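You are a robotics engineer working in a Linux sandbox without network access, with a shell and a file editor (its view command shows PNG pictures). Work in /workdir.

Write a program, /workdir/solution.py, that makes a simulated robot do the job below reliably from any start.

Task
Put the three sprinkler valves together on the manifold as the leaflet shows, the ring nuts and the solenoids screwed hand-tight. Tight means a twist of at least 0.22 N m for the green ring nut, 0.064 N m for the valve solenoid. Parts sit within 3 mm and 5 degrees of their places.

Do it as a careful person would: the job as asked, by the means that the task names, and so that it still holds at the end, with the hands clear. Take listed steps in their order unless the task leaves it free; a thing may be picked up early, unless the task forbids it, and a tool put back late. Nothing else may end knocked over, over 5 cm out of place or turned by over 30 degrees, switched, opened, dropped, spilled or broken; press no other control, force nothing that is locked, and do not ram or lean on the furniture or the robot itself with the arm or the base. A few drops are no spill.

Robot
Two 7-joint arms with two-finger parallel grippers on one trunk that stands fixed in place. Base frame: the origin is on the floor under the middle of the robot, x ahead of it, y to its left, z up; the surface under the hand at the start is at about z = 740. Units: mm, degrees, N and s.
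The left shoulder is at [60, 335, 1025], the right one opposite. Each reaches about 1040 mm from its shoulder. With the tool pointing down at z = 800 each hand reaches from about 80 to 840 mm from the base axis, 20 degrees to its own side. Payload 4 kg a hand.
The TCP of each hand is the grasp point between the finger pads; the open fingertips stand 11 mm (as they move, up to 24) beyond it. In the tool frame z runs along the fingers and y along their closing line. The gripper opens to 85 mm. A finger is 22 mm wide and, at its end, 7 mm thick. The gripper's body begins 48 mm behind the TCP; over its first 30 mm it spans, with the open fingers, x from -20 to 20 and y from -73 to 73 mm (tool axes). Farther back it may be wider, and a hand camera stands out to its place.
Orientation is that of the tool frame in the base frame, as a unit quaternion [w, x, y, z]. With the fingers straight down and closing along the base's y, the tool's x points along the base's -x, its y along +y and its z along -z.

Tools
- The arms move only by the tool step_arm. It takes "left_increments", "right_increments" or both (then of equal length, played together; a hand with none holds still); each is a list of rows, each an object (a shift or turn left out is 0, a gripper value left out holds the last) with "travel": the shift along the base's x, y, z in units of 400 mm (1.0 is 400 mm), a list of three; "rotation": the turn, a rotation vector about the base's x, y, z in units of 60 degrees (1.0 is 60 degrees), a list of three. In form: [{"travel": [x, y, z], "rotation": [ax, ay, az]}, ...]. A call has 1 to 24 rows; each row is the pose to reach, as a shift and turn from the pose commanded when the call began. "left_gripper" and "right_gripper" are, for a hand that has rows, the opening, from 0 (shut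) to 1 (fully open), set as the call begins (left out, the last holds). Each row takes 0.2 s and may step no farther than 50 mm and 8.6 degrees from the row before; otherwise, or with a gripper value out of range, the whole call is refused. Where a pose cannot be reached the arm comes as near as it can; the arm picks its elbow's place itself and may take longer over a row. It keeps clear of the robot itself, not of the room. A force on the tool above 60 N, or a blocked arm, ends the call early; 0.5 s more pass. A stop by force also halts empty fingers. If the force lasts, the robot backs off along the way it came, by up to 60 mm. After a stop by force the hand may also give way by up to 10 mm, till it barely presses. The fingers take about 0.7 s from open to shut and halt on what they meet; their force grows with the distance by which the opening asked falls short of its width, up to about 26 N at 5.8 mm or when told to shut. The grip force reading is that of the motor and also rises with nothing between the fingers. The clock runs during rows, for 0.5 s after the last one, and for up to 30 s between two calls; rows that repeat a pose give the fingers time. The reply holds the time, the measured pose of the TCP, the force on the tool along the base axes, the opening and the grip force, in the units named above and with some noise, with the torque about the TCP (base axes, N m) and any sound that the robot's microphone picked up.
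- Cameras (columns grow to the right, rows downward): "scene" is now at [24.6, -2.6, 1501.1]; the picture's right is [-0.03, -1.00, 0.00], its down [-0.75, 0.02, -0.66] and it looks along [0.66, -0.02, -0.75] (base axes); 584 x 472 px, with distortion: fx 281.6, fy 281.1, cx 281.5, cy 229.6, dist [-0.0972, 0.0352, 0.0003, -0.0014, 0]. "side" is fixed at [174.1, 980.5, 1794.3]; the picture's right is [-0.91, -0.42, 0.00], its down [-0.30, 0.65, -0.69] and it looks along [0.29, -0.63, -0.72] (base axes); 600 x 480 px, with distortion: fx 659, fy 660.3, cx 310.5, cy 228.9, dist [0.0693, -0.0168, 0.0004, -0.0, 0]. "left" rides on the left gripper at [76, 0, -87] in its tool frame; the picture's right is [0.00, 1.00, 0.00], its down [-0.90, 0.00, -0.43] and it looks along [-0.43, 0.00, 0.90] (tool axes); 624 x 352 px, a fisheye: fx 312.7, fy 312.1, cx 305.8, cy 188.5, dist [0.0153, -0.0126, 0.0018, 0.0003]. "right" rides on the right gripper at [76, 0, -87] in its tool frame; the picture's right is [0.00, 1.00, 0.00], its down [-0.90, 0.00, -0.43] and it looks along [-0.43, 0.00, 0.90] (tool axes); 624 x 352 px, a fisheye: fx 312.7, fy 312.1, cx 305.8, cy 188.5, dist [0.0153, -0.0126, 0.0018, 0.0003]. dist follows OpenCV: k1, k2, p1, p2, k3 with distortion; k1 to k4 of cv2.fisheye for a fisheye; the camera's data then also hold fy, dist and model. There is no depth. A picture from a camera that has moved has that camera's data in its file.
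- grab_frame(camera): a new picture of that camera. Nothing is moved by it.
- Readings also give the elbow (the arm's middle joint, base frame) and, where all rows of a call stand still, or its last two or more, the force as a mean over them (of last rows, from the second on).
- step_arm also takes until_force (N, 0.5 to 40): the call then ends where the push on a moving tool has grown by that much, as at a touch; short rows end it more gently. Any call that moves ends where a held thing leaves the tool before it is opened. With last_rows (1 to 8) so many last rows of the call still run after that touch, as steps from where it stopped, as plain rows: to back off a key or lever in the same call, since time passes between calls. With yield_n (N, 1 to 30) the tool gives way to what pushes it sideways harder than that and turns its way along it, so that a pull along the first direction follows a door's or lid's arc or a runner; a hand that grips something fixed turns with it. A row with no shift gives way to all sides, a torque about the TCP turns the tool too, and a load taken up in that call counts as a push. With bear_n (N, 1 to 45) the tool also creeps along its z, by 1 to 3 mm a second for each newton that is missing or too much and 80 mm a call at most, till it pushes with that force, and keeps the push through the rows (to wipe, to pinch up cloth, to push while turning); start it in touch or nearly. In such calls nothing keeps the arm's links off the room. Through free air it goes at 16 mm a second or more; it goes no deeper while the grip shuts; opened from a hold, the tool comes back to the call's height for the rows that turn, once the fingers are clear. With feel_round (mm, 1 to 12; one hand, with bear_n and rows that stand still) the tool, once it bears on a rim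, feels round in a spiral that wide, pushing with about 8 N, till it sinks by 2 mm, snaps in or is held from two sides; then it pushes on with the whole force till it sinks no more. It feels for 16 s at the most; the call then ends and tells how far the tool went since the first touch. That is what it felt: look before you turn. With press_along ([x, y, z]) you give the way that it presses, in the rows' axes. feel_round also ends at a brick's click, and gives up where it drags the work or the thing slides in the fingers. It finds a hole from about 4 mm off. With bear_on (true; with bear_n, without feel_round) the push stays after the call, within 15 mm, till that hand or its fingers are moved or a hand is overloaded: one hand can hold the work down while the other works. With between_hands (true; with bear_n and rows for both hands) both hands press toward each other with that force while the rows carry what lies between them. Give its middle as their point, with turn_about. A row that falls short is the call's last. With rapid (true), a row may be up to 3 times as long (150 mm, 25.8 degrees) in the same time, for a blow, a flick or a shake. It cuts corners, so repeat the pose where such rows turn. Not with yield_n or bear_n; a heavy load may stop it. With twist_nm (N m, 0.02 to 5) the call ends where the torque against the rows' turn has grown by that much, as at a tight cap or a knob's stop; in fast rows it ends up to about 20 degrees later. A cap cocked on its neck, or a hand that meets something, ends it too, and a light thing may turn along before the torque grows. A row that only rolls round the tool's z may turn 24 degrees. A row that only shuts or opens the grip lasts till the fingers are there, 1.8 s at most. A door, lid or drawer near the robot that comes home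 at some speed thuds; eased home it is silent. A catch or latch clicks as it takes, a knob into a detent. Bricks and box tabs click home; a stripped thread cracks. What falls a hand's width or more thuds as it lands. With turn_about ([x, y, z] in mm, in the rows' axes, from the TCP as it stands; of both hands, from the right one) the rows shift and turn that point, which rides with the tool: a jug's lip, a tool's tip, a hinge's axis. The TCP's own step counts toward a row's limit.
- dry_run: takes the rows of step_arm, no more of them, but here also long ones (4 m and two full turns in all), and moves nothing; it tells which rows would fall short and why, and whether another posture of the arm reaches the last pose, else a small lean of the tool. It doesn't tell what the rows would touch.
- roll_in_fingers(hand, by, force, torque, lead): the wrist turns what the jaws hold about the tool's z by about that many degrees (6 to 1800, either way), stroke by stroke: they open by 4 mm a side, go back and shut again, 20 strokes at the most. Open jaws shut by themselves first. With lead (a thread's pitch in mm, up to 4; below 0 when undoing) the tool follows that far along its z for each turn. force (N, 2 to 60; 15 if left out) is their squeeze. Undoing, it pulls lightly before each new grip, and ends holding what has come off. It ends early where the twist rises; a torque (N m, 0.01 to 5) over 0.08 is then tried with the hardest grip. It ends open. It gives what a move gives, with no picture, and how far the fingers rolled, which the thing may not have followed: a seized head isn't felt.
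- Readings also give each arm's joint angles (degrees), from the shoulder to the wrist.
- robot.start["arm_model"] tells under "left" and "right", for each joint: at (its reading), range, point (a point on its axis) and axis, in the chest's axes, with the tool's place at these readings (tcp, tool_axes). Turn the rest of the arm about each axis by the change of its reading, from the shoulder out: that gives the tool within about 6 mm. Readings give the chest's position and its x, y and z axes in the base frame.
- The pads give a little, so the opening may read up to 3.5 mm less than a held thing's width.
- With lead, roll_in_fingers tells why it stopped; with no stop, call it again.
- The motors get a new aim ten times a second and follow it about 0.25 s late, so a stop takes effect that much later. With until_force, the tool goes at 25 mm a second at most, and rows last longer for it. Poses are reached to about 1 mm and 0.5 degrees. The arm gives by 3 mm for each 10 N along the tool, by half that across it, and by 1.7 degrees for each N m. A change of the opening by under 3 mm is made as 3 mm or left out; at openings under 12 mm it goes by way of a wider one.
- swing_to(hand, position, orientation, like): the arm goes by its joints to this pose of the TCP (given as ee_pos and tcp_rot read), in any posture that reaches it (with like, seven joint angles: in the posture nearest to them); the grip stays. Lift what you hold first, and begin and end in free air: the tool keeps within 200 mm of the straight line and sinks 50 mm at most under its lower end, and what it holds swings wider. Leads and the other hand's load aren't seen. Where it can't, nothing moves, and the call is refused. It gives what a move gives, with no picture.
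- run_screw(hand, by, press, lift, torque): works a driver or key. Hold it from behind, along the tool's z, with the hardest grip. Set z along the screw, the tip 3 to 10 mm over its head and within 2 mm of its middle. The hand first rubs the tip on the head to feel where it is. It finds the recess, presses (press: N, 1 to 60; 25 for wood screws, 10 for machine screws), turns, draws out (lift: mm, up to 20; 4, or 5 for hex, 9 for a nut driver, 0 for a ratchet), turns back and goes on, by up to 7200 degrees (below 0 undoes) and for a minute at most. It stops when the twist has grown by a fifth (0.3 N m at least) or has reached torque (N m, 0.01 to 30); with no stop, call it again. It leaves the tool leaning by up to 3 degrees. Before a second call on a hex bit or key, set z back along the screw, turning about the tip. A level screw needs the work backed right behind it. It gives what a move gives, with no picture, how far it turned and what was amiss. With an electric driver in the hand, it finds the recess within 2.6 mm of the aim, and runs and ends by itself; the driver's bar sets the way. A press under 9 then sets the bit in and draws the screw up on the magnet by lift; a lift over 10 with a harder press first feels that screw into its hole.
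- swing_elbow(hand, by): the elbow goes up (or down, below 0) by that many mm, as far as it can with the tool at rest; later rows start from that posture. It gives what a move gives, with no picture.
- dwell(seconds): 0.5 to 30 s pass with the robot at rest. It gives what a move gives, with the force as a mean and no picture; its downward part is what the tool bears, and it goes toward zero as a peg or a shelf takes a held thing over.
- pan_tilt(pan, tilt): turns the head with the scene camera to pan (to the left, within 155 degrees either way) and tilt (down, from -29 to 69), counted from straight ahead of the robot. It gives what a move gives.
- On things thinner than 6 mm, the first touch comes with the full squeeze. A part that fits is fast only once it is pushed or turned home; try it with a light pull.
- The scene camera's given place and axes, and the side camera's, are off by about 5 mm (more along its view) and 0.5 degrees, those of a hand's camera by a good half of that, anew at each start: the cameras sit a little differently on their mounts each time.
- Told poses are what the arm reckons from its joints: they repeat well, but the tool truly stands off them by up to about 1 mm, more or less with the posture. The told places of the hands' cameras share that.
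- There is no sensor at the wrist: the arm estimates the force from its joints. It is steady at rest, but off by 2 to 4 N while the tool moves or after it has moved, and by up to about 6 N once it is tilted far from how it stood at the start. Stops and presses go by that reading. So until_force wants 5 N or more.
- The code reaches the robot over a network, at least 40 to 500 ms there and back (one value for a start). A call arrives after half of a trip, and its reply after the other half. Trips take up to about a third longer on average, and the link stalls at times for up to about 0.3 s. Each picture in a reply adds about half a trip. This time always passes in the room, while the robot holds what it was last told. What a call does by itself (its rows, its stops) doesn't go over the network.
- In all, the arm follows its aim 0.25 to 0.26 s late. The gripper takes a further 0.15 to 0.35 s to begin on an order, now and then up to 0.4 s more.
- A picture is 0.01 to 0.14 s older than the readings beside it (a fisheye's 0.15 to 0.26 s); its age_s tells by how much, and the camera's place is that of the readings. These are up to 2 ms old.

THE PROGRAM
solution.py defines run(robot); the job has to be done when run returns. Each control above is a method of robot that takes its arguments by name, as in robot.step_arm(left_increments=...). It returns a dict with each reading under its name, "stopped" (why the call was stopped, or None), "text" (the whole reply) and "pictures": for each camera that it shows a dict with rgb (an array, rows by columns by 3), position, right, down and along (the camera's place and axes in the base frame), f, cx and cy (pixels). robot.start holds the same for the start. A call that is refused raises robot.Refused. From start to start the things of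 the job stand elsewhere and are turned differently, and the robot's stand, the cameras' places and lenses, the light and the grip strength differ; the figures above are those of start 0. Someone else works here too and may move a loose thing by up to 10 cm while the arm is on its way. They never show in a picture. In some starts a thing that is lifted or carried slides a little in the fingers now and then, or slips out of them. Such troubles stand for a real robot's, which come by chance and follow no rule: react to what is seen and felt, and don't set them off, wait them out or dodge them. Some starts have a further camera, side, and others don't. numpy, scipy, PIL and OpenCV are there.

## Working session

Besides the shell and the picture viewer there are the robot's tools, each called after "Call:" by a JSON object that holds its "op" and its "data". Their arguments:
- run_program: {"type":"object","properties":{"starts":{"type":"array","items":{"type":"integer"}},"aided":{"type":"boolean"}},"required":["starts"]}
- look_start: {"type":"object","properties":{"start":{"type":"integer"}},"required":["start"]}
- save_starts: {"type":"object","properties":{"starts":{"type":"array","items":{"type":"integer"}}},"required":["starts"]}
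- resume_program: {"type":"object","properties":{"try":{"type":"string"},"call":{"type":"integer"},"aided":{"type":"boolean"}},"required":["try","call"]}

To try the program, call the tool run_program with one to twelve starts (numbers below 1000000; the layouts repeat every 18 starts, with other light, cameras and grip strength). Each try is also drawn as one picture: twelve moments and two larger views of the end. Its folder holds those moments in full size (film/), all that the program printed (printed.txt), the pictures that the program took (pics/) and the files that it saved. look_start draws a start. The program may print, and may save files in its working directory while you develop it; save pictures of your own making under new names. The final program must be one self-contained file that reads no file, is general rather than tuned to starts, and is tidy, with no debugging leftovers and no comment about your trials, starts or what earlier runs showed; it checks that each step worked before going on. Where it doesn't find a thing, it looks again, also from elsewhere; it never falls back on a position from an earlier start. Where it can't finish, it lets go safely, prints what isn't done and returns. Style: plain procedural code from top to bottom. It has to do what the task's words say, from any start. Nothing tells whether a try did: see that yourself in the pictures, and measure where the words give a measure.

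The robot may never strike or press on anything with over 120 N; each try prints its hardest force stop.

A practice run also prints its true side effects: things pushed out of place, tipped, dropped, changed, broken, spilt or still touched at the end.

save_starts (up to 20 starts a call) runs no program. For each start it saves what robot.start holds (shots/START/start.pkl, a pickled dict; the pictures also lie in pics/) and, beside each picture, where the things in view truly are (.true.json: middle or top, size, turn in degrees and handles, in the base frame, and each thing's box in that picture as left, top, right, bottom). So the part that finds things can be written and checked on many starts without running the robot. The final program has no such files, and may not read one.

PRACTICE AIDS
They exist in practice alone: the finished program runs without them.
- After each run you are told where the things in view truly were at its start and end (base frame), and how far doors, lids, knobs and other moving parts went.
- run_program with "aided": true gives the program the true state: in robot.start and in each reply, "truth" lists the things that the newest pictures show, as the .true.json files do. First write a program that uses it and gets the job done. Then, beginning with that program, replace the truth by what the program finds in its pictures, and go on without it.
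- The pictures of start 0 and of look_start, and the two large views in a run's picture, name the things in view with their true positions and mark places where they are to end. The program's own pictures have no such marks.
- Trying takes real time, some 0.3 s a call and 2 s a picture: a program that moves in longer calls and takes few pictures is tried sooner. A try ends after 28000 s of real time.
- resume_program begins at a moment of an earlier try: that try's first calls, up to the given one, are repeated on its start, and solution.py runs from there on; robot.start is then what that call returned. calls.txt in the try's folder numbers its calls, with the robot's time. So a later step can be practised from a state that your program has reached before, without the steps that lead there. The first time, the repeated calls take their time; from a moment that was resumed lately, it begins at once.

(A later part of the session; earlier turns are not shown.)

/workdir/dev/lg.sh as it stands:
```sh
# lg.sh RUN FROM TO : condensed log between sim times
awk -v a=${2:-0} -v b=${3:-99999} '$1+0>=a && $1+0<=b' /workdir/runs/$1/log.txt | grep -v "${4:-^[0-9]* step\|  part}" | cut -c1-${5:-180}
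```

```bash
cd /workdir; bash dev/lg.sh 017_start15 0 9999 '^[0-9]* step\|  part\|VIEW\|on valve\|twist\|elbow\|CHOICE\|manifold\|measured' | cut -c1-150 | sed -n '4,200p' | grep -v 'lowered.*short -\?0\.[0-9]* ' | tail -95
```

```text
548 GRASP solenoid left [424.1 609.5 766.8 119.1 -45. ] True cost 1.65 opening 47.60
567 holder way left 60.00 80 -45.44 (409.53, 28.05, 60.15, 167.88, 1308.83)
577 held solenoid shift 2.40 0.26 TRUTH in tool d=[-0.58  0.44  3.07] tilt 1
577 holder [275.3 132.2  88.5] 0.96
586 lowered [276.8 192.2 773.5] short 2.28 lateral [-0.17  0.2 ]
590 held solenoid shift 1.60 0.25 TRUTH in tool d=[-0.43  0.51  3.35] tilt 1
590 holder [275.5 134.6  88.5] 0.99
598 lowered [277.1 194.6 773.5] short 9.78 lateral [0.09 0.64]
603 held solenoid shift 2.80 0.27 TRUTH in tool d=[0.33 0.3  3.03] tilt 0
603 holder [275.3 134.2  88.5] 0.84
611 lowered [278.6 194.2 773.5] short 2.08 lateral [0.49 0.22]
623 GRASP solenoid left [279.8 196.1 789.7 135.    0. ] True cost -20.00 opening 47.60
639 TROUBLE the solenoid slipped out of the fingers
639 ===== solenoid 0
647 GRASP solenoid left [229.9  63.6 767.9 182.    0. ] False cost 17.07 opening 67
700 GRASP solenoid left [282.  -88.8 768.1 239.6 -38. ] True cost 1.70 opening 47.60
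717 holder way left 0.00 50 -38.13 (403.93, 41.07, 61.27, 169.13, 1285.75)
728 held solenoid shift -1.20 0.26 TRUTH in tool d=[-0.65 -0.63  0.35] tilt 1
728 holder [277.2 136.5  87.7] 0.85
746 GRASP solenoid left [278.1 136.6 789.7 120.    0. ] True cost -19.99 opening 47.60
765 held solenoid shift 0.40 0.24 TRUTH in tool d=[-0.07 -0.52 -0.1 ] tilt 0
820 rolled [451.8 269.6 865.8  89.8  -0.8] [-13.5  28.9 -29.8 110.8  18.9  44.9  63.5] None fingers rolled: 600.0 | strokes: 5
873 TIGHT True
877 ===== diaphragm 1
885 GRASP diaphragm left [426.6 453.4 780.5 210.    0. ] True cost 0.00 opening 32.10
905 held diaphragm shift -1.20 0.30 TRUTH in tool d=[-1.38  0.51 -0.21] tilt 0
921 ===== diaphragm 2
928 GRASP diaphragm left [254.5 484.5 781.6 255.   12. ] False cost 13.51 opening 32.10
957 GRASP diaphragm left [264.8 500.3 780.5 240.    0. ] True cost 0.01 opening 32.10
979 held diaphragm shift -0.40 0.32 TRUTH in tool d=[-0.05 -0.28  0.1 ] tilt 0
996 ===== spring 1
1011 TROUBLE the spring is not where it was seen
1011 ===== spring 1
1018 GRASP spring left [258.7 384.6 773.5 195.   12. ] False cost 13.50 opening 37.10
1046 GRASP spring left [336.7 404.5 772.4 210.    0. ] True cost 0.01 opening 37.10
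1065 held spring shift -1.20 0.29 TRUTH in tool d=[-0.55 -0.55 -0.1 ] tilt 0
1074 lowered [426.2 177.4 808. ] short -1.70 lateral [ 0.28 -0.35]
1081 ===== spring 2
1129 fixture holder {at: [274. 136.   0.], yaw: 90, fit: 0.80} {at: [276. 138.   0.], yaw: 88.00, fit: 0.95}
1129 TROUBLE no spring within reach
1129 ===== spring 2
1174 fixture holder {at: [274. 136.   0.], yaw: 90, fit: 0.79} {at: [276. 138.   0.], yaw: 88.00, fit: 0.94}
1182 GRASP spring left [421.1 543.  772.4 180.    0. ] True cost 0.02 opening 37.10
1205 held spring shift -4.40 0.25 TRUTH in tool d=[-0.63 -0.05 -3.1 ] tilt 0
1214 lowered [399.1  85.9 808. ] short -2.60 lateral [-0.36 -0.15]
1219 held spring shift -3.60 0.26 TRUTH in tool d=[-0.61  0.24 -2.4 ] tilt 0
1228 lowered [398.8  86.  808. ] short -2.80 lateral [ 0.32 -0.19]
1233 held spring shift -3.20 0.26 TRUTH in tool d=[-1.08  0.23 -2.01] tilt 1
1241 lowered [399.9  86.6 808. ] short -2.80 lateral [ 0.07 -0.88]
1247 held spring shift -4.00 0.26 TRUTH in tool d=[-0.91  0.18 -3.1 ] tilt 0
1255 lowered [398.1  86.1 808. ] short -2.90 lateral [0.17 0.34]
1260 held spring shift -4.00 0.26 TRUTH in tool d=[-1.39  0.24 -3.11] tilt 1
1269 lowered [398.7  87.8 808. ] short -2.80 lateral [ 0.07 -0.39]
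1274 held spring shift -4.00 0.25 TRUTH in tool d=[-1.26 -0.02 -2.4 ] tilt 0
1283 lowered [398.7  85.4 808. ] short -3.00 lateral [0.54 0.04]
1285 TROUBLE the spring does not go into its place
1298 ===== spring 2
1301 GRASP spring left [336.7 -51.6 772.4  90.    0. ] True cost 0.02 opening 37.10
1320 held spring shift 0.00 0.26 TRUTH in tool d=[ 0.23  0.01 -0.1 ] tilt 1
1336 ===== bonnet 1
1352 GRASP bonnet right [ 478.8 -221.2  775.8  195.     0. ] False cost 13.00 opening 52.90
1402 GRASP bonnet left [ 456.5 -219.   775.8   60.     0. ] True cost 1.12 opening 52.90
1424 held bonnet shift -1.20 0.30 TRUTH in tool d=[-0.13  0.1  -0.7 ] tilt 1
1440 ===== bonnet 2
1456 GRASP bonnet right [ 655.1 -161.1  775.8  195.     0. ] False cost 13.00 opening 52.90
1508 GRASP bonnet left [ 457.  -220.1  775.8   45.     0. ] True cost 1.17 opening 52.90
1529 held bonnet shift -0.40 0.26 TRUTH in tool d=[-0.06 -0.02  0.3 ] tilt 0
1545 ===== nut 1
1551 GRASP nut left [456.9 -96.6 763.7  75.    0. ] True cost 0.06 opening 78.40
1572 held nut shift 0.40 0.29 TRUTH in tool d=[-0.73  0.81  0.4 ] tilt 0
1581 lowered [425.4 177.7 812. ] short 1.00 lateral [ 0.17 -0.05]
1642 rolled [ 425.3  178.3  822.  -255.3    0.5] [ 11.   31.7 -16.9 114.1  16.8  36.1  36.1] None fingers rolled: 720.0 | strokes: 6
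1702 TIGHT True
1707 ===== nut 2
1715 GRASP nut left [578.3 -65.3 763.7 165.    0. ] True cost 0.01 opening 78.40
1734 held nut shift -1.20 0.29 TRUTH in tool d=[-0.96  0.33  0.41] tilt 1
1794 rolled [398.5  87.5 822.2 -15.5  -0. ] [  0.1  45.8 -54.8 109.   47.8  51.4 116.3] None fingers rolled: 720.0 | strokes: 5
1858 TIGHT True
1863 ===== solenoid 1
1888 GRASP solenoid right [222.5 228.  767.9 179.2   0. ] False cost 15.13 opening 67
1911 TROUBLE the solenoid slipped out of the fingers
1911 ===== solenoid 1
1958 fixture holder {at: [274. 136.   0.], yaw: 90, fit: 0.78} {at: [276. 138.   0.], yaw: 88.00, fit: 0.95}
1980 GRASP solenoid right [264.7 316.4 768.1 212.9 -38. ] True cost 2.48 opening 47.60
1998 holder way right -60.00 350 -38.06 (462.13, 61.01, 60.34, 204.57, 1270.10)
2008 held solenoid shift 0.80 0.28 TRUTH in tool d=[0.65 0.33 0.11] tilt 0
2008 holder [276.5 136.7  88.4] 1.00
2041 GRASP solenoid left [275.9  77.  789.7 135.    0. ] True cost -20.00 opening 47.60
2055 TROUBLE the solenoid slipped out of the fingers
2055 ===== solenoid 1
2104 fixture holder {at: [274. 136.   0.], yaw: 90, fit: 0.75} {at: [276. 138.   0.], yaw: 88.00, fit: 0.91}
2104 TROUBLE no solenoid within reach
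2104 ===== solenoid 1
2149 fixture holder {at: [274. 142.   0.], yaw: 90, fit: 0.75} {at: [276. 138.   0.], yaw: 88.00, fit: 0.90}
2149 TROUBLE no solenoid within reach
```

```bash
cd /workdir; ls; ls runs; wc -l src/*; cat src/a_head.py src/b_vision.py
```

```text
dev
pics
runs
shots
solution.py
src
start0
002_start1
003_start0
004_start0
006_start0
007_start0
008_start0
009_start0
010_start0
011_start0
012_start0
013_start0
014_start0
014_start3
015_start3
016_start1
016_start3
017_start1
017_start15
017_start6
017_start8
   68 src/a_head.py
  269 src/b_vision.py
  112 src/c_edges.py
  331 src/d_arm.py
  171 src/e_look.py
  294 src/f_job.py
   96 src/g_build.py
   37 src/y_dbg.py
   24 src/z_run.py
 1402 total
"""Builds up the three sprinkler valves on their manifold, in the leaflet's order.

Lengths are in mm, angles in degrees, places in the robot's base frame. A pose of
a hand is [x, y, z, yaw, tilt]: the fingers point down, lean by 'tilt' toward the
heading 'yaw', and close across that heading. A step that fails raises
RuntimeError; the robot then looks again and has another go.
"""
from functools import lru_cache

import cv2
import numpy as np
from scipy.optimize import least_squares
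from scipy.spatial.transform import Rotation

UP = np.array([0.0, 0.0, 1.0])
TABLE = 740.0

# How a colour looks beside the red table: (red, green, yellow, brightness).
COLOURS = {
    "table": (1.0, 0.0, 0.0, 0.0),
    "black": (0.1, 0.0, 0.0, -0.45),
    "metal": (0.2, 0.0, 0.0, 0.3),
    "grey": (0.0, 0.0, 0.0, 0.5),
    "white": (0.0, 0.0, 0.0, 0.8),
    "green": (0.0, 1.0, 0.1, -0.1),
    "yellow": (0.0, 0.0, 1.0, 0.6),
    "brass": (0.5, 0.0, 0.8, 0.1),
    "wood": (0.2, 0.0, 0.35, 0.6),
}

# A round thing is a stack of rings: (bottom, top, outer radius, inner radius, colour).
SHAPES = {
    "valve": ((0, 10, 22, 14, "green"), (10, 21.3, 22, 19.5, "green")),
    "diaphragm": ((0, 8, 11, 0, "black"), (8, 11.5, 18.5, 0, "black"), (11.5, 26, 6, 0, "white")),
    "spring": ((0, 18, 8.5, 6.3, "metal"),),
    "bonnet": ((0, 5.5, 18, 0, "grey"), (5.5, 9.5, 22.5, 0, "grey"), (9.5, 22.5, 16.5, 0, "grey"),
               (22.5, 33, 12.5, 7.9, "grey")),
    "nut": ((0, 18, 29, 17.8, "green"),),
    "solenoid": ((0, 8, 6.5, 0, "brass"), (8, 19, 14, 0, "black"), (19, 25.3, 13.4, 0, "black"),
                 (25.3, 36.3, 13.5, 0, "yellow"), (36.3, 42, 13.4, 0, "black"), (42, 47, 6, 0, "black")),
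}
STACK = ("diaphragm", "spring", "bonnet", "nut", "solenoid")
VALVE_NAMES = ("FRONT", "BACK", "BEDS")

# The height of each thing's foot in a finished valve, and how far above that a threaded one starts.
SEAT = {"valve": TABLE + 44.7, "diaphragm": TABLE + 47, "spring": TABLE + 59, "bonnet": TABLE + 60,
        "nut": TABLE + 56, "solenoid": TABLE + 85}
THREAD = {"nut": {"depth": 7.0, "pitch": 3.0, "twist": 0.35}, "solenoid": {"depth": 4.0, "pitch": 2.0, "twist": 0.16}}

# How a standing part is held: its width, the fingertips' height over its foot, and the opening that leaves it on a valve.
GRIP = {"diaphragm": (12.1, 16.5, 18), "spring": (17.1, 8.5, 26), "bonnet": (32.9, 12.5, 47),
        "nut": (58.4, 4.5, 74), "solenoid": (27.6, 16.0, 44)}

# The manifold from its middle valve, with the pipe toward +y; the holder from its middle.
VALVE_PITCH = 95.0
BOARD = ((-150, -66), (150, 94), TABLE + 13)
PIPE = ((-150, 46), (150, 87), TABLE + 52)
HOLDER_SIZE, HOLDER_TOP = (180.0, 50.0), TABLE + 18
HOLES, HOLE_WIDTH = (-60.0, 0.0, 60.0), 17.0

SHOULDER = {"left": np.array([60.0, 335.0, 1025.0]), "right": np.array([60.0, -335.0, 1025.0])}
UPPER_ARM, FOREARM, WRIST = 421.0, 314.0, 309.5
REACH = (258.0, 720.0)
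PARK = {"left": (350.0, 570.0, 1040.0), "right": (620.0, -370.0, 1040.0)}
MAP_CORNER, MAP_CELL, MAP_SIZE = np.array([0.0, -700.0]), 2.0, (620, 860)

# The robot, its last readings, and all that it has found out.
world = {}


# ---------------------------------------------------------------- geometry

def unit(v):
    return v / (np.linalg.norm(v, axis=-1, keepdims=True) + 1e-12)


def heading(angle):
    return np.array([np.cos(np.radians(angle)), np.sin(np.radians(angle)), 0.0])


def bearing(v):
    return np.degrees(np.arctan2(v[1], v[0]))


def wrapped(angle):
    return (angle + 180) % 360 - 180


def angle_between(a, b):
    return np.degrees(np.arccos(np.clip(a @ b, -1, 1)))


def apart(a, b):
    """Distance between two places, seen from above."""
    return np.hypot(a[0] - b[0], a[1] - b[1])


def at_height(place, z):
    return np.array([place[0], place[1], z], float)


def turned(yaw):
    return np.column_stack([heading(yaw), heading(yaw + 90), UP])


def frame_along(axis, toward):
    """Columns x, y, z with z along the axis and x as near to 'toward' as it can be."""
    side = unit(np.cross(axis, toward + np.array([1e-6, 2e-6, 3e-6])))
    return np.column_stack([np.cross(side, axis), side, axis])


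def grid(half, step):
    """Level shifts that fill a square."""
    x, y = np.meshgrid(*[np.arange(-half, half + step / 2, step)] * 2, indexing="ij")
    return np.column_stack([x.ravel(), y.ravel(), np.zeros(x.size)])


def length(kind):
    return SHAPES[kind][-1][1]


def radius(kind):
    return max(ring[2] for ring in SHAPES[kind])


def resting_height(kind, axis):
    """How high a part's middle is over the surface that it lies on."""
    sag = np.hypot(axis[0], axis[1])
    return max(outer * sag - (z - length(kind) / 2) * axis[2]
               for bottom, top, outer, _, _ in SHAPES[kind] for z in (bottom, top))


def ring_at(kind, points):
    """The ring that each point (from the thing's middle, z along it) lies in, or -1."""
    r, z = np.hypot(points[..., 0], points[..., 1]), points[..., 2] + length(kind) / 2
    index = np.full(r.shape, -1)
    for i, (bottom, top, outer, inner, _) in enumerate(SHAPES[kind]):
        index[(z >= bottom) & (z <= top) & (r < outer - 0.05) & (r >= inner + 0.05 * (inner > 0))] = i
    return index


def hull_points(kind, middle, axis):
    """Points on the rims of a part's rings."""
    rims = [outer * heading(angle) + (z - length(kind) / 2) * UP
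            for bottom, top, outer, _, _ in SHAPES[kind] for z in (bottom, top) for angle in range(0, 360, 20)]
    return middle + np.array(rims) @ frame_along(axis, heading(45)).T


# ---------------------------------------------------------------- pictures

def project(view, points):
    q = (points - view["position"]) @ view["axes"].T
    r = np.hypot(q[..., 0], q[..., 1]) + 1e-9
    angle = np.arctan2(r, q[..., 2])
    scale = angle * np.polyval([*view["dist"][3::-1], 1.0], np.minimum(angle, 1.3) ** 2) / r
    return q[..., :2] * scale[..., None] * view["focal"] + view["centre"]


def on_plane(view, pixels, z):
    """Where the rays through these pixels reach the height z."""
    bent = (np.asarray(pixels, float) - view["centre"]) / view["focal"]
    r = np.linalg.norm(bent, axis=-1, keepdims=True) + 1e-9
    angle = r
    for _ in range(4):
        angle = r / np.polyval([*view["dist"][3::-1], 1.0], angle ** 2)
    ray = np.concatenate([bent / r * np.sin(angle), np.cos(angle)], -1) @ view["axes"]
    return view["position"] + ray * (z - view["position"][2]) / np.minimum(ray[..., 2:], -0.05)


def sample(image, pixels):
    """The image at a list, or a table, of pixels; zero outside it."""
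    table = (pixels if pixels.ndim == 3 else pixels[None]).astype(np.float32)
    values = cv2.remap(image, table[..., 0], table[..., 1], cv2.INTER_LINEAR)
    return values if pixels.ndim == 3 else values[0]


def in_sight(view, pixels):
    return sample(view["open"], pixels) > 0.99


def hide(view, mask, points):
    """Clears a mask over the picture where a convex thing shows."""
    ahead = points[unit(points - view["position"]) @ view["axes"][2] > 0.1]
    if len(ahead):
        outline = cv2.convexHull(np.round(project(view, ahead)).astype(np.int32))
        cv2.fillConvexPoly(view[mask], outline, 0)
        cv2.polylines(view[mask], [outline], True, 0, 5)


def table_colour(rgb):
    image = cv2.GaussianBlur(rgb.astype(np.float32), (0, 0), 1.5) + 4
    red, green, blue = np.moveaxis(image, -1, 0)
    return np.median(image[(red > 1.35 * green) & (green < 1.35 * blue) & (red > 40)], axis=0) - 4


def full_gain(colour):
    return np.sum((np.array(COLOURS[colour]) - COLOURS["table"]) ** 2)


def read_colours(view, table):
    """Adds to a view where it shows bare table, and how much better than that each colour explains a pixel."""
    view["smooth"] = cv2.GaussianBlur(view["rgb"].astype(np.float32), (0, 0), 0.7)
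    r, g, b = np.moveaxis(np.log(view["smooth"] * np.float32([150, 84, 78] / table) + 5), -1, 0)
    red = np.clip((r - g - 0.13) / 0.25, 0, 1)
    green = np.clip((g - r - 0.08) / 0.22, 0, 1)
    yellow = np.clip((g - b - 0.12) / 0.55, 0, 1) * (1 - green)
    bare = red * (1 - yellow)
    lighting = (cv2.blur(g * bare, (41, 41)) + 0.02 * np.log(89)) / (cv2.blur(bare, (41, 41)) + 0.02)
    look = np.dstack([red, green, yellow, np.clip(g - lighting, -0.8, 0.8)]).astype(np.float32)
    misfit = {name: ((look - np.float32(colour)) ** 2).sum(-1) for name, colour in COLOURS.items()}
    view["gain"] = {name: misfit["table"] - misfit[name] for name in COLOURS}
    view["bare"] = bare.astype(np.float32)


# ---------------------------------------------------------------- finding things by their colours

@lru_cache(maxsize=None)
def appearance(kind, aspect):
    """A part as seen from 'aspect' degrees off its axis: points by colour, the area of each, and a halo round it."""
    step = radius(kind) / 9
    reach = np.hypot(radius(kind), length(kind) / 2) + 7
    across, depth = np.arange(-reach, reach, step), np.arange(reach, -reach, -0.7)
    eye = np.array([np.sin(np.radians(aspect)), 0.0, np.cos(np.radians(aspect))])
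    plane = across[:, None, None] * np.cross(heading(90), eye) + across[None, :, None] * heading(90)
    rings = ring_at(kind, plane[:, :, None] + depth[:, None] * eye)
    first = (rings >= 0).argmax(-1)
    ring = np.take_along_axis(rings, first[..., None], -1)[..., 0]
    surface = plane + depth[first][..., None] * eye
    gap = cv2.distanceTransform((ring < 0).astype(np.uint8), cv2.DIST_L2, 3) * step
    patches = [(SHAPES[kind][i][4], surface[ring == i]) for i in np.unique(ring[ring >= 0])]
    return patches, step * step, plane[(gap > 3.5) & (gap < 7)]


def match_part(view, kind, middle, axis, shifts):
    """Slides a part about by the shifts, and gives it at the place where it explains the picture best."""
    eye = unit(view["position"] - middle)
    patches, area, halo = appearance(kind, int(round(angle_between(eye, axis) / 6)) * 6)
    frame = frame_along(axis, eye)
    slides = project(view, middle + shifts) - project(view, middle)
    gain = 0
    for colour, points in patches:
        pixels = project(view, middle + points @ frame.T) + slides[:, None]
        gain = gain + (sample(view["gain"][colour], pixels) * sample(view["ground"], pixels)).sum(1)
    place = middle + shifts[gain.argmax()]
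    inside = project(view, place + np.vstack([points for _, points in patches]) @ frame.T)
    return {"kind": kind, "at": place, "axis": axis, "range": np.linalg.norm(view["position"] - place),
            "gain": gain.max() * area, "shown": sample(view["ground"], inside).mean(), "bare": sample(view["bare"], inside).mean(),
            "likeness": gain.max() / sum(full_gain(colour) * len(points) for colour, points in patches),
            "halo": project(view, place + halo @ frame.T)}


def blobs(view):
    """Pixels in the middle of the small things on the table, with each thing's radius."""
    height = view["position"][2] - TABLE
    _, label, stats, _ = cv2.connectedComponentsWithStats(((view["bare"] > 0.5) | (view["ground"] == 0)).astype(np.uint8))
    holes = stats[:, cv2.CC_STAT_AREA] < (45 * view["focal"][0] / height) ** 2
    depth = cv2.distanceTransform(((label == 0) | holes[label]).astype(np.uint8), cv2.DIST_L2, 5)
    depth = cv2.GaussianBlur(depth, (0, 0), 1.0)
    size = 2 * int(12 * view["focal"][0] / height) + 1
    v, u = np.nonzero((depth > 1.5) & (depth == cv2.dilate(depth, np.ones((size, size), np.uint8))))
    pixels = np.column_stack([u, v]).astype(float)
    ranges = np.linalg.norm(on_plane(view, pixels, TABLE) - view["position"], axis=1)
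    radii = depth[v, u] * ranges / view["focal"][0]
    keep = (radii > 4) & (radii < 36) & (ranges < min(700, 2 * height))
    return zip(pixels[keep], radii[keep])


def postures(kind):
    """The directions that a loose part's axis can take."""
    return [heading(angle) for angle in range(0, 360, 15)] if kind == "solenoid" else [UP]


def stands_free(view, part, neighbours):
    """The share of bare table round a part, leaving out where its neighbours show."""
    view["around"] = view["ground"].copy()
    for neighbour in (known for known in neighbours if known is not part):
        hide(view, "around", hull_points(neighbour["kind"], neighbour["at"], neighbour["axis"]))
    weight = sample(view["around"], part["halo"])
    return np.sum(weight * (sample(view["bare"], part["halo"]) > 0.4)) / max(weight.sum(), 0.5 * len(weight))


def find_parts(view):
    """The loose parts that a picture shows with bare table, or other parts, all round them."""
    found, parts = [], []
    for pixel, size in blobs(view):
        guesses = [match_part(view, kind, on_plane(view, pixel, TABLE + resting_height(kind, axis)), axis, grid(9, 3))
                   for kind in STACK if 0.4 < size / radius(kind) < 1.7 for axis in postures(kind)]
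        if guesses:
            best = max(guesses, key=lambda guess: guess["gain"])
            found.append(match_part(view, best["kind"], best["at"], best["axis"], grid(3, 0.75)))
    for part in sorted(found, key=lambda part: -part["gain"]):
        if part["likeness"] > 0.25 and part["shown"] > 0.7 and all(apart(part["at"], known["at"]) > 25 for known in parts):
            parts.append(part)
    neighbours = [part for part in parts if part["likeness"] > 0.4 and stands_free(view, part, []) > 0.75]
    return [part for part in parts if stands_free(view, part, neighbours) > 0.85]


def pattern(name):
    """Patches of colour that the manifold or the holder shows from above: (colour, height, points)."""
    if name == "manifold":
        rings = [k * VALVE_PITCH * heading(0) + 22 * heading(angle) for k in (-1, 0, 1) for angle in range(0, 360, 30)]
        return [("green", TABLE + 58, np.array(rings)[:, :2]),
                ("white", TABLE + 45, np.array([(x, y) for x in range(-130, 131, 20) for y in (57, 75)])),
                ("wood", BOARD[2], np.array([(x, y) for x in (-135, -48, 48, 135) for y in (-55, -40, -25)]))]
    top = [(x, y) for x in range(-84, 85, 12) for y in (-19, 19)] + [(x, 0) for x in (-84, -30, 30, 84)]
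    around = [(x, y) for x in range(-84, 85, 24) for y in (-34, 34)] + [(x, y) for x in (-99, 99) for y in range(-18, 19, 6)]
    return [("wood", HOLDER_TOP, np.array(top)), ("table", TABLE + 9, np.array(around))]


def from_above(views, colour, places):
    """How much the views agree, from 0 to 1, that these places have that colour."""
    total, weight = 0.0, 1e-6
    for view in views:
        pixels = project(view, places)
        value = view["bare"] if colour == "table" else np.clip(view["gain"][colour] / full_gain(colour), 0, 1)
        trust = in_sight(view, pixels) * unit(view["position"] - places)[..., 2] ** 6
        total, weight = total + trust * sample(value.astype(np.float32), pixels), weight + trust
    return (total / weight).astype(np.float32)


def find_fixture(views, name, centre, half, cell, yaws):
    """Searches a square for the manifold or the holder; gives its place, its yaw and how well it fits."""
    shifts = grid(half, cell)
    places = (at_height(centre, 0) + shifts).reshape(2 * [int(np.sqrt(len(shifts)))] + [3])
    layers = [(from_above(views, colour, places + z * UP), points) for colour, z, points in pattern(name)]
    best, pad = {"fit": -1.0}, int(175 / cell)
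    for yaw in yaws:
        score = 1.0
        for layer, points in layers:
            kernel = np.zeros((2 * pad + 1, 2 * pad + 1), np.float32)
            np.add.at(kernel, tuple(np.round(points @ turned(yaw)[:2, :2].T / cell).astype(int).T + pad), 1 / len(points))
            score = score * cv2.filter2D(layer, -1, kernel, borderType=cv2.BORDER_CONSTANT)
        score = cv2.GaussianBlur(score, (0, 0), 1.0)
        fit = max(score.max(), 0.0) ** (1 / len(layers))
        if fit > best["fit"]:
            best = {"at": places.reshape(-1, 3)[score.argmax()], "yaw": yaw, "fit": fit}
    return best
```

```bash
cd /workdir; cat src/c_edges.py src/d_arm.py
```

```text
# ---------------------------------------------------------------- fine measuring by edges

def rectangle(x, half_x, half_y, count):
    """Points and tangents along the sides of a level rectangle."""
    along = np.linspace(-0.85, 0.85, count)[:, None]
    ex, ey = heading(0), heading(90)
    return ([(x * ex + along * half_x * ex + side * half_y * ey, ex) for side in (-1, 1)]
            + [(x * ex + along * half_y * ey + side * half_x * ex, ey) for side in (-1, 1)])


def edges(kind, eye):
    """The edges that show from 'eye', as points and tangents in the thing's own frame."""
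    if kind == "holder":
        lines = rectangle(0, HOLDER_SIZE[0] / 2, HOLDER_SIZE[1] / 2, 30)
        for x in HOLES:
            lines += rectangle(x, HOLE_WIDTH / 2, HOLE_WIDTH / 2, 6)
    else:
        circles, lines = set(), []
        for bottom, top, outer, inner, _ in SHAPES[kind]:
            circles |= {(outer, bottom), (outer, top)} | ({(inner, top)} if inner else set())
            graze = np.degrees(np.arccos(min(1.0, outer / (np.hypot(eye[0], eye[1]) + 1e-9))))
            heights = (np.arange(bottom + 1, top - 0.9, 1.5) - length(kind) / 2)[:, None] * UP
            lines += [(outer * heading(bearing(eye) + side * graze) + heights, UP) for side in (-1, 1)]
        outward = np.array([heading(angle) for angle in np.arange(0, 360, 7.5)])
        lines += [(r * outward + (z - length(kind) / 2) * UP, np.cross(UP, outward)) for r, z in sorted(circles)]
    points = np.vstack([line for line, _ in lines])
    tangents = np.vstack([np.broadcast_to(tangent, line.shape) for line, tangent in lines])
    if kind == "holder":
        return points, tangents
    shown = (ring_at(kind, points[:, None] + unit(eye - points)[:, None] * np.arange(0.7, 60, 0.7)[:, None]) < 0).all(1)
    return points[shown], tangents[shown]


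def edges_in_view(view, kind, middle, frame):
    """A thing's edges that a picture shows: points in the thing's frame, their pixels and their normals."""
    points, tangents = edges(kind, (view["position"] - middle) @ frame)
    pixels = project(view, middle + points @ frame.T)
    along = unit(project(view, middle + (points + 0.1 * tangents) @ frame.T) - pixels)
    shown = in_sight(view, pixels)
    return points[shown], pixels[shown], along[shown, ::-1] * [1, -1]


def strongest_edges(view, pixels, normals, span):
    """The strongest edge along each normal within 'span' pixels, and whether there is one."""
    steps = np.arange(-span - 0.75, span + 0.76, 0.25)
    line = pixels[:, None] + steps[:, None] * normals[:, None]
    values = sum(sample(view["smooth"], line + k * normals[:, None, ::-1] * [1, -1]) for k in (-1, 0, 1)) / 3
    slope = np.linalg.norm(values[:, 6:] - values[:, :-6], axis=2)
    peak, rows = np.clip(slope.argmax(1), 1, slope.shape[1] - 2), np.arange(len(pixels))
    before, top, after = slope[rows, peak - 1], slope[rows, peak], slope[rows, peak + 1]
    offset = steps[peak + 3] + 0.25 * np.clip(0.5 * (before - after) / (before - 2 * top + after - 1e-9), -1, 1)
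    return pixels + offset[:, None] * normals, (top >= before) & (top >= after) & (top > 5)


def best_shift(view, kind, middle, frame, shifts):
    """The shift that lays a thing's edges best on the picture's, and how strong these are."""
    _, pixels, normals = edges_in_view(view, kind, middle, frame)
    if len(pixels) < 15:
        return np.zeros(3), 0.0
    moved = pixels + (project(view, middle + shifts) - project(view, middle))[:, None]
    ahead, behind = (np.log(sample(view["smooth"], moved + side * normals) + 20) for side in (1, -1))
    strength = np.minimum(np.linalg.norm(ahead - behind, axis=2), 0.35).mean(1)
    return shifts[strength.argmax()], strength.max()


def fit_edges(kind, views, place, start, spans):
    """Adjusts the values 'start' till the edges fit; place(values, view) gives the view, the thing's middle and its frame.

    Gives the values and the share of the edges that were found where they belong.
    """
    values = np.array(start, float)
    for span in spans:
        pairs, expected = [], 0
        for view in views:
            seen, middle, frame = place(values, view)
            points, pixels, normals = edges_in_view(seen, kind, middle, frame)
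            if len(points):
                pixels, found = strongest_edges(seen, pixels, normals, span)
                pairs.append((view, points[found], pixels[found], normals[found]))
                expected += len(points)
        if sum(len(pair[1]) for pair in pairs) < 15:
            return values, 0.0

        def misses(trial):
            out = [0.03 * (trial - start)]
            for view, points, pixels, normals in pairs:
                seen, middle, frame = place(trial, view)
                out.append(((project(seen, middle + points @ frame.T) - pixels) * normals).sum(1))
            return np.concatenate(out)

        result = least_squares(misses, values, loss="cauchy", f_scale=span / 4, max_nfev=15)
        values = result.x
    return values, np.sum(abs(result.fun[len(values):]) < 0.9) / expected


def measure(view, kind, middle, axis, within):
    """Measures a round thing at a known height; gives its middle, its axis and the share of its edges found."""
    def place(values, seen):
        return seen, middle + [*values[:2], 0], turned(values[2]) @ frame

    frame = frame_along(axis, heading(45))
    shift, _ = best_shift(view, kind, middle, frame, grid(within, 0.5))
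    values, share = fit_edges(kind, [view], place, [*shift[:2], 0], (2, 2, 1.5) if axis[2] > 0.99 else (4, 3, 2, 1.5))
    return middle + [*values[:2], 0], turned(values[2]) @ axis, share


def remounted(view, error):
    """The view from a camera that sits off its told place by error[:3] and is turned by error[3:], in its own axes."""
    return {**view, "position": view["position"] + error[:3] @ view["axes"],
            "axes": Rotation.from_rotvec(error[3:6], degrees=True).as_matrix() @ view["axes"]}


# ---------------------------------------------------------------- the hands and the room they need

def command(name, **arguments):
    world["reply"] = getattr(world["robot"], name)(**arguments)
    return world["reply"]


def reading(hand, name):
    return np.array(world["reply"][f"{hand}_{name}"], float)


def opening(hand):
    return float(world["reply"][f"{hand}_grip_width"])


def other(hand):
    return "right" if hand == "left" else "left"


def tool(hand):
    """The measured place and frame of a hand."""
    return reading(hand, "ee_pos"), Rotation.from_quat(np.roll(reading(hand, "tcp_rot"), -1)).as_matrix()


def tool_frame(yaw, tilt):
    sin, cos = np.sin(np.radians(tilt)), np.cos(np.radians(tilt))
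    return np.column_stack([-cos * heading(yaw) - sin * UP, heading(yaw + 90), sin * heading(yaw) - cos * UP])


def pose_of(hand):
    position, frame = tool(hand)
    yaw = bearing(frame[:, 1]) - 90
    return np.array([*position, yaw, np.degrees(np.arctan2(frame[:, 2] @ heading(yaw), -frame[2, 2]))])


def shifted(pose, shift):
    return pose + [*shift, 0, 0]


def facing(hand, place, roll):
    """The yaw at which the wrist has this roll over a place; its roll runs from 5 to 355."""
    return bearing(at_height(place, 0) - SHOULDER[hand]) + roll


def finger_tip(width):
    return np.interp(width, (0, 29, 45, 59, 74, 85), (24.3, 23.7, 22.0, 19.1, 15.0, 10.9))


@lru_cache(maxsize=None)
def hand_blocks(width):
    """The hand as blocks of points in the tool frame; the first six are the fingers."""
    tip, half = finger_tip(width), width / 2
    boxes = [((-11, half, tip - 38), (11, half + 7.5, tip), 4),
             ((-14, half + 2, tip - 50), (14, half + 20, tip - 28), 7),
             ((-20, half + 4, -80), (20, 47 + 0.31 * width, tip - 45), 10),
             ((-42, 0, -140), (42, 45, -75), 15), ((60, 0, -120), (102, 17, -78), 12),
             ((-60, 0, -175), (80, 48, -135), 16), ((-50, 0, -340), (50, 50, -175), 25)]
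    blocks = []
    for low, high, step in boxes:
        ticks = [np.linspace(a, b, int(np.ceil((b - a) / step)) + 1) for a, b in zip(low, high)]
        points = np.stack(np.meshgrid(*ticks), -1).reshape(-1, 3)
        blocks += [points, points * [1, -1, 1]]
    return blocks


def hand_points(width, held=None):
    """Points all over a hand and what it holds, in the tool frame."""
    load = [hull_points(held["kind"], held["at"], held["axis"])] if held else []
    return np.vstack(hand_blocks(int(round(width))) + load)


def posture(hand, pose):
    """An arm with its elbow up: its reach, the twist, bend and roll of its wrist, and the elbow's height."""
    frame = tool_frame(*pose[3:])
    line = pose[:3] - WRIST * frame[:, 2] - SHOULDER[hand]
    reach, side = np.linalg.norm(line), unit(np.cross(UP, line))
    along = (UPPER_ARM ** 2 - FOREARM ** 2 + reach ** 2) / (2 * reach)
    elbow = unit(line) * along + np.cross(unit(line), side) * np.sqrt(max(UPPER_ARM ** 2 - along ** 2, 0))
    forearm = unit(line - elbow)
    hinge = unit(np.cross(forearm, frame[:, 2]))
    roll = np.degrees(np.arctan2(np.cross(frame[:, 1], hinge) @ frame[:, 2], hinge @ frame[:, 1])) % 360
    return reach, angle_between(side, hinge), angle_between(forearm, frame[:, 2]), roll, SHOULDER[hand][2] + elbow[2]


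def pulled_in(hand, pose):
    """The pose, moved toward or away from the shoulder till the arm spans it."""
    line = pose[:3] - WRIST * tool_frame(*pose[3:])[:, 2] - SHOULDER[hand]
    limits = [np.sqrt(max(reach ** 2 - line[2] ** 2, 150 ** 2)) for reach in (REACH[0] + 1, REACH[1] - 1)]
    out = np.hypot(line[0], line[1])
    return shifted(pose, (np.clip(out, *limits) - out) * unit(at_height(line, 0)))


def can_reach(hand, pose):
    """Whether an arm reaches a pose, leaning into it from upright, with some room left in its joints."""
    if not REACH[0] + 4 < posture(hand, pose)[0] < REACH[1] - 4:
        return False
    for tilt in np.linspace(pose[4], 0, 1 + int(abs(pose[4]) / 15)):
        _, twist, bend, roll, _ = posture(hand, pulled_in(hand, np.array([*pose[:4], tilt])))
        if not (twist < 120 and 12 + twist / 8 < bend < 97 and 30 < roll < 330):
            return False
    return True


# ---------------------------------------------------------------- a map of heights

def cell_of(points):
    cells = np.round((np.asarray(points)[..., :2] - MAP_CORNER) / MAP_CELL).astype(int)
    return tuple(np.moveaxis(np.clip(cells, 0, np.array(MAP_SIZE) - 1), -1, 0))


@lru_cache(maxsize=None)
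def map_places():
    x, y = np.meshgrid(*[np.arange(size) * MAP_CELL for size in MAP_SIZE], indexing="ij")
    return np.dstack([x + MAP_CORNER[0], y + MAP_CORNER[1], np.full(MAP_SIZE, TABLE)])


def footprint(points):
    """The map's cells under a convex thing."""
    mask = np.zeros(MAP_SIZE, np.uint8)
    cv2.fillConvexPoly(mask, cv2.convexHull(np.column_stack(cell_of(points)[::-1]).astype(np.int32)), 1)
    return mask > 0


def grown(layer, margin):
    size = 2 * int(round(margin / MAP_CELL)) + 1
    return cv2.dilate(layer.astype(np.float32), cv2.getStructuringElement(cv2.MORPH_ELLIPSE, (size, size)))


def shrunk(layer, margin):
    return -grown(-layer.astype(np.float32), margin)


def on_fixture(name, x, y, z):
    """A point given in the frame of the manifold or the holder."""
    return at_height(world[name]["at"] + turned(world[name]["yaw"]) @ [x, y, 0], z)


def valve_place(valve, z):
    return on_fixture("manifold", (valve - 1) * VALVE_PITCH, 0, z)


def block(name, low, high, top):
    return np.array([on_fixture(name, x, y, z) for x in np.linspace(low[0], high[0], 5) for y in (low[1], high[1])
                     for z in (TABLE, top)])


def fixtures():
    """The manifold, with what is built on it, and the holder: as convex sets of points."""
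    half = np.array(HOLDER_SIZE) / 2
    solids = [block("manifold", *BOARD), block("manifold", *PIPE), block("holder", -half, half, HOLDER_TOP)]
    for valve, count in enumerate(world["built"]):
        x = (valve - 1) * VALVE_PITCH
        solids.append(block("manifold", (x - 16, -55), (x + 16, 50), TABLE + 48))
        solids.append(np.array([valve_place(valve, TABLE + z) + 26 * heading(angle) for angle in range(0, 360, 20) for z in (0, 66)]))
        solids += [hull_points(kind, valve_place(valve, SEAT[kind] + length(kind) / 2), UP) for kind in STACK[:count]]
    return solids


def room_heights():
    """The heights of what is neither a part nor a fixture: the walls, the leaflet and odds and ends."""
    seen = grown(shrunk(world["bare"], 4), 4).astype(np.uint8)
    _, label, stats, _ = cv2.connectedComponentsWithStats(seen, connectivity=4)
    seen = label == 1 + stats[1:, cv2.CC_STAT_AREA].argmax()
    rows, columns = (np.nonzero(count > 0.2 * count.max())[0] for count in (seen.sum(1), seen.sum(0)))
    top = np.zeros(MAP_SIZE, bool)
    top[rows[0]:rows[-1] + 1, columns[0]:columns[-1] + 1] = True
    unknown = grown(shrunk(top & ~seen, 8), 8).astype(np.uint8)
    heights = np.where(unknown, TABLE + 55, TABLE).astype(np.float32)
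    count, label, stats, _ = cv2.connectedComponentsWithStats(unknown)
    for patch in (label == i for i in range(1, count) if stats[i, cv2.CC_STAT_AREA] * MAP_CELL ** 2 > 25000):
        front = shrunk(np.where(patch.any(0), patch.argmax(0), MAP_SIZE[0])[None], 40)
        behind = (np.arange(MAP_SIZE[0])[:, None] - front) * MAP_CELL
        heights[patch] = TABLE + np.minimum(275, 15 + 2.2 * behind[patch])
    heights[rows[-1] + int(16 / MAP_CELL):] = heights[:, :max(columns[0] - int(60 / MAP_CELL), 0)] = 2000
    return heights, top


def height_map(hand, without=None, berth=150):
    """The top of everything that a hand must keep clear of, the other hand at its rest included."""
    if "room" not in world:
        return np.full(MAP_SIZE, TABLE + 275, np.float32)
    heights = world["room"].copy()
    loose = [hull_points(part["kind"], part["at"], part["axis"]) for part in world["parts"] if part is not without]
    column = np.array([PARK[other(hand)] + berth * heading(angle) + 500 * UP for angle in range(0, 360, 30)])
    for points in fixtures() + loose + [column]:
        np.maximum(heights, points[:, 2].max(), out=heights, where=footprint(points))
    return heights


def headroom(heights, points, pose):
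    """How far a hand at this pose could still sink."""
    placed = pose[:3] + points @ tool_frame(*pose[3:]).T
    return np.min(placed[:, 2] - heights[cell_of(placed)])


# ---------------------------------------------------------------- moving

def between(start, end, step):
    """Poses along a straight line, the start left out."""
    change = end - start
    count = int(max(1, np.ceil(np.linalg.norm(change[:3]) / step), np.ceil(np.linalg.norm(change[3:]) / 7.5)))
    return [start + change * k / count for k in range(1, count + 1)]


def rows_for(hand, poses):
    position, frame = tool(hand)
    turns = [Rotation.from_matrix(tool_frame(*pose[3:]) @ frame.T).as_rotvec(degrees=True) for pose in poses]
    return [{"travel": ((pose[:3] - position) / 400).tolist(), "rotation": (turn / 60).tolist()}
            for pose, turn in zip(poses, turns)]


def still_rows(count):
    return [{"travel": [0, 0, 0], "rotation": [0, 0, 0]}] * count


def step(hand, rows, **options):
    """One call of step_arm; notes when a held part has gone."""
    reply = command("step_arm", **{f"{hand}_increments": rows}, **options)
    held = world["held"]
    log("step", hand, len(rows), options, pose_of(hand), "w", opening(hand), "F", reading(hand, "wrist_force"), reply["stopped"] or "", notes())  #dbg
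    if held and held["hand"] == hand and opening(hand) < held["width"] - 4:
        world["held"] = None
        raise RuntimeError(f"the {held['kind']} slipped out of the fingers")
    return reply


def set_grip(hand, width):
    step(hand, still_rows(4), **{f"{hand}_gripper": min(width / 85, 1.0)})


def slide(hand, goal, pace=12.0):
    """Goes straight to a pose nearby and settles there."""
    start = pose_of(hand)
    path = between(start, np.array([*goal[:3], start[3] + wrapped(goal[3] - start[3]), goal[4]]), pace)
    for first in range(0, len(path), 22):
        poses = path[first:first + 22]
        step(hand, rows_for(hand, poses + 2 * poses[-1:]))


def feel(hand, goal):
    """Sinks gently to a pose, till it touches something; gives how far above the pose it ended."""
    for _ in range(2):
        start = shifted(goal, (tool(hand)[0][2] - goal[2]) * UP)
        path = [start] + between(start, goal, max(2.0, (start[2] - goal[2]) / 20))
        stopped = step(hand, rows_for(hand, path + 2 * path[-1:]), until_force=7)["stopped"]
        if not stopped or tool(hand)[0][2] - goal[2] < 6:
            break
    return tool(hand)[0][2] - goal[2]


def lift(hand, height):
    slide(hand, pulled_in(hand, shifted(pose_of(hand), height * UP)), 8)


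def raise_elbow(hand):
    if reading(hand, "elbow")[2] < posture(hand, pose_of(hand))[4] - (45 if hand == "left" else 20):
        log("elbow", hand, reading(hand, "elbow"), posture(hand, pose_of(hand))[4])  #dbg
        command("swing_elbow", hand=hand, by=300)


def sweep(hand, corners, level):
    """Poses on one level, in arcs about the shoulder from corner to corner."""
    ends, arc = [np.array([apart(pose, SHOULDER[hand]), facing(hand, pose, 0), *pose[3:]]) for pose in corners], []
    for start, end in zip(ends, ends[1:]):
        change = end - start
        span = np.hypot(change[0], np.radians(change[1]) * max(start[0], end[0]))
        count = int(max(np.ceil(span / 25), np.ceil(np.linalg.norm(change[2:]) / 7.5)))
        arc += [start + change * k / count for k in range(count)]
    return [pulled_in(hand, np.array([*at_height(SHOULDER[hand] + out * heading(way), level), yaw, tilt]))
            for out, way, yaw, tilt in arc + ends[-1:]]


def straightened(pose, pivot=0.0):
    """The pose with its lean taken out, turned about a point that far behind the TCP."""
    return np.array([*at_height(pose[:3] - pivot * tool_frame(*pose[3:])[:, 2], pose[2]), pose[3], 0])


def joints_allow(hand, path):
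    """Whether the wrist can follow a path that begins where the hand is."""
    reach, twist, bend, roll, _ = np.array([posture(hand, pose) for pose in path]).T
    actual = 180 + reading(hand, "joint angles")[6] * (-1 if hand == "left" else 1)
    roll = np.degrees(np.unwrap(np.radians(roll)))
    roll += 360 * np.round((actual - roll[0]) / 360)
    return (np.all((roll > min(15, roll[0] - 5)) & (roll < max(345, roll[0] + 5))) and np.all(twist < max(150, twist[0] + 5))
            and np.all((bend > min(8, bend[0] - 2)) & (bend < max(113, bend[0] + 2))))


def plan_route(hand, goal, width):
    """Up, across at the lowest level that is clear, and down; None where there is no such way."""
    start, held = pose_of(hand), world["held"]
    heights = grown(height_map(hand, berth=90), 16)
    points = hand_points(max(width, opening(hand)), held if held and held["hand"] == hand else None)
    turn = wrapped(goal[3] - start[3])
    ends = [np.array([*goal[:3], start[3] + turn + whole, goal[4]]) for whole in (0, -360 * np.sign(turn))]
    ways = [[start, end] for end in ends] + [[start, straightened(start, pivot), straightened(end, pivot), end]
                                             for pivot in (0, WRIST / 2, WRIST) for end in ends]
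    for level in np.arange(max(start[2], goal[2]), 1130, 15):
        for corners in ways:
            across = sweep(hand, corners, level)
            if all(headroom(heights, points, pose) > 12 for pose in across) and joints_allow(hand, [start] + across + corners[-1:]):
                path = between(start, across[0], 25) + across[:1]
                for pose in across[1:]:
                    path += between(path[-1], pose, 40)
                return path + across[-1:] + between(across[-1], corners[-1], 25)
    return None


def travel(hand, goal, width=None):
    """Takes a hand to a pose, clear of everything; it opens to 'width' as it sets off."""
    raise_elbow(hand)
    path = plan_route(hand, goal, width or 0)
    if path is None:
        raise RuntimeError(f"no clear way for the {hand} hand")
    options = {f"{hand}_gripper": min(width / 85, 1.0)} if width else {}
    while path:
        poses, path = path[:22], path[22:]
        rows = rows_for(hand, poses + ([] if path else 2 * poses[-1:]))
        if "fall short" in world["robot"].dry_run(**{f"{hand}_increments": rows})["text"]:
            log("DRY", world["robot"].dry_run(**{f"{hand}_increments": rows})["text"], reading(hand, "joint angles"), poses[-1], posture(hand, poses[-1]))  #dbg
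            raise RuntimeError(f"the {hand} arm cannot follow its way")
        reply = step(hand, rows, **options)
        if np.linalg.norm(tool(hand)[0] - poses[-1][:3]) > 8:
            raise RuntimeError(f"the {hand} hand did not arrive: {reply['stopped']}")
        raise_elbow(hand)


def park(hand):
    if apart(tool(hand)[0], PARK[hand]) > 10:
        travel(hand, np.array([*PARK[hand], facing(hand, PARK[hand], 180), 0]), 85)
```

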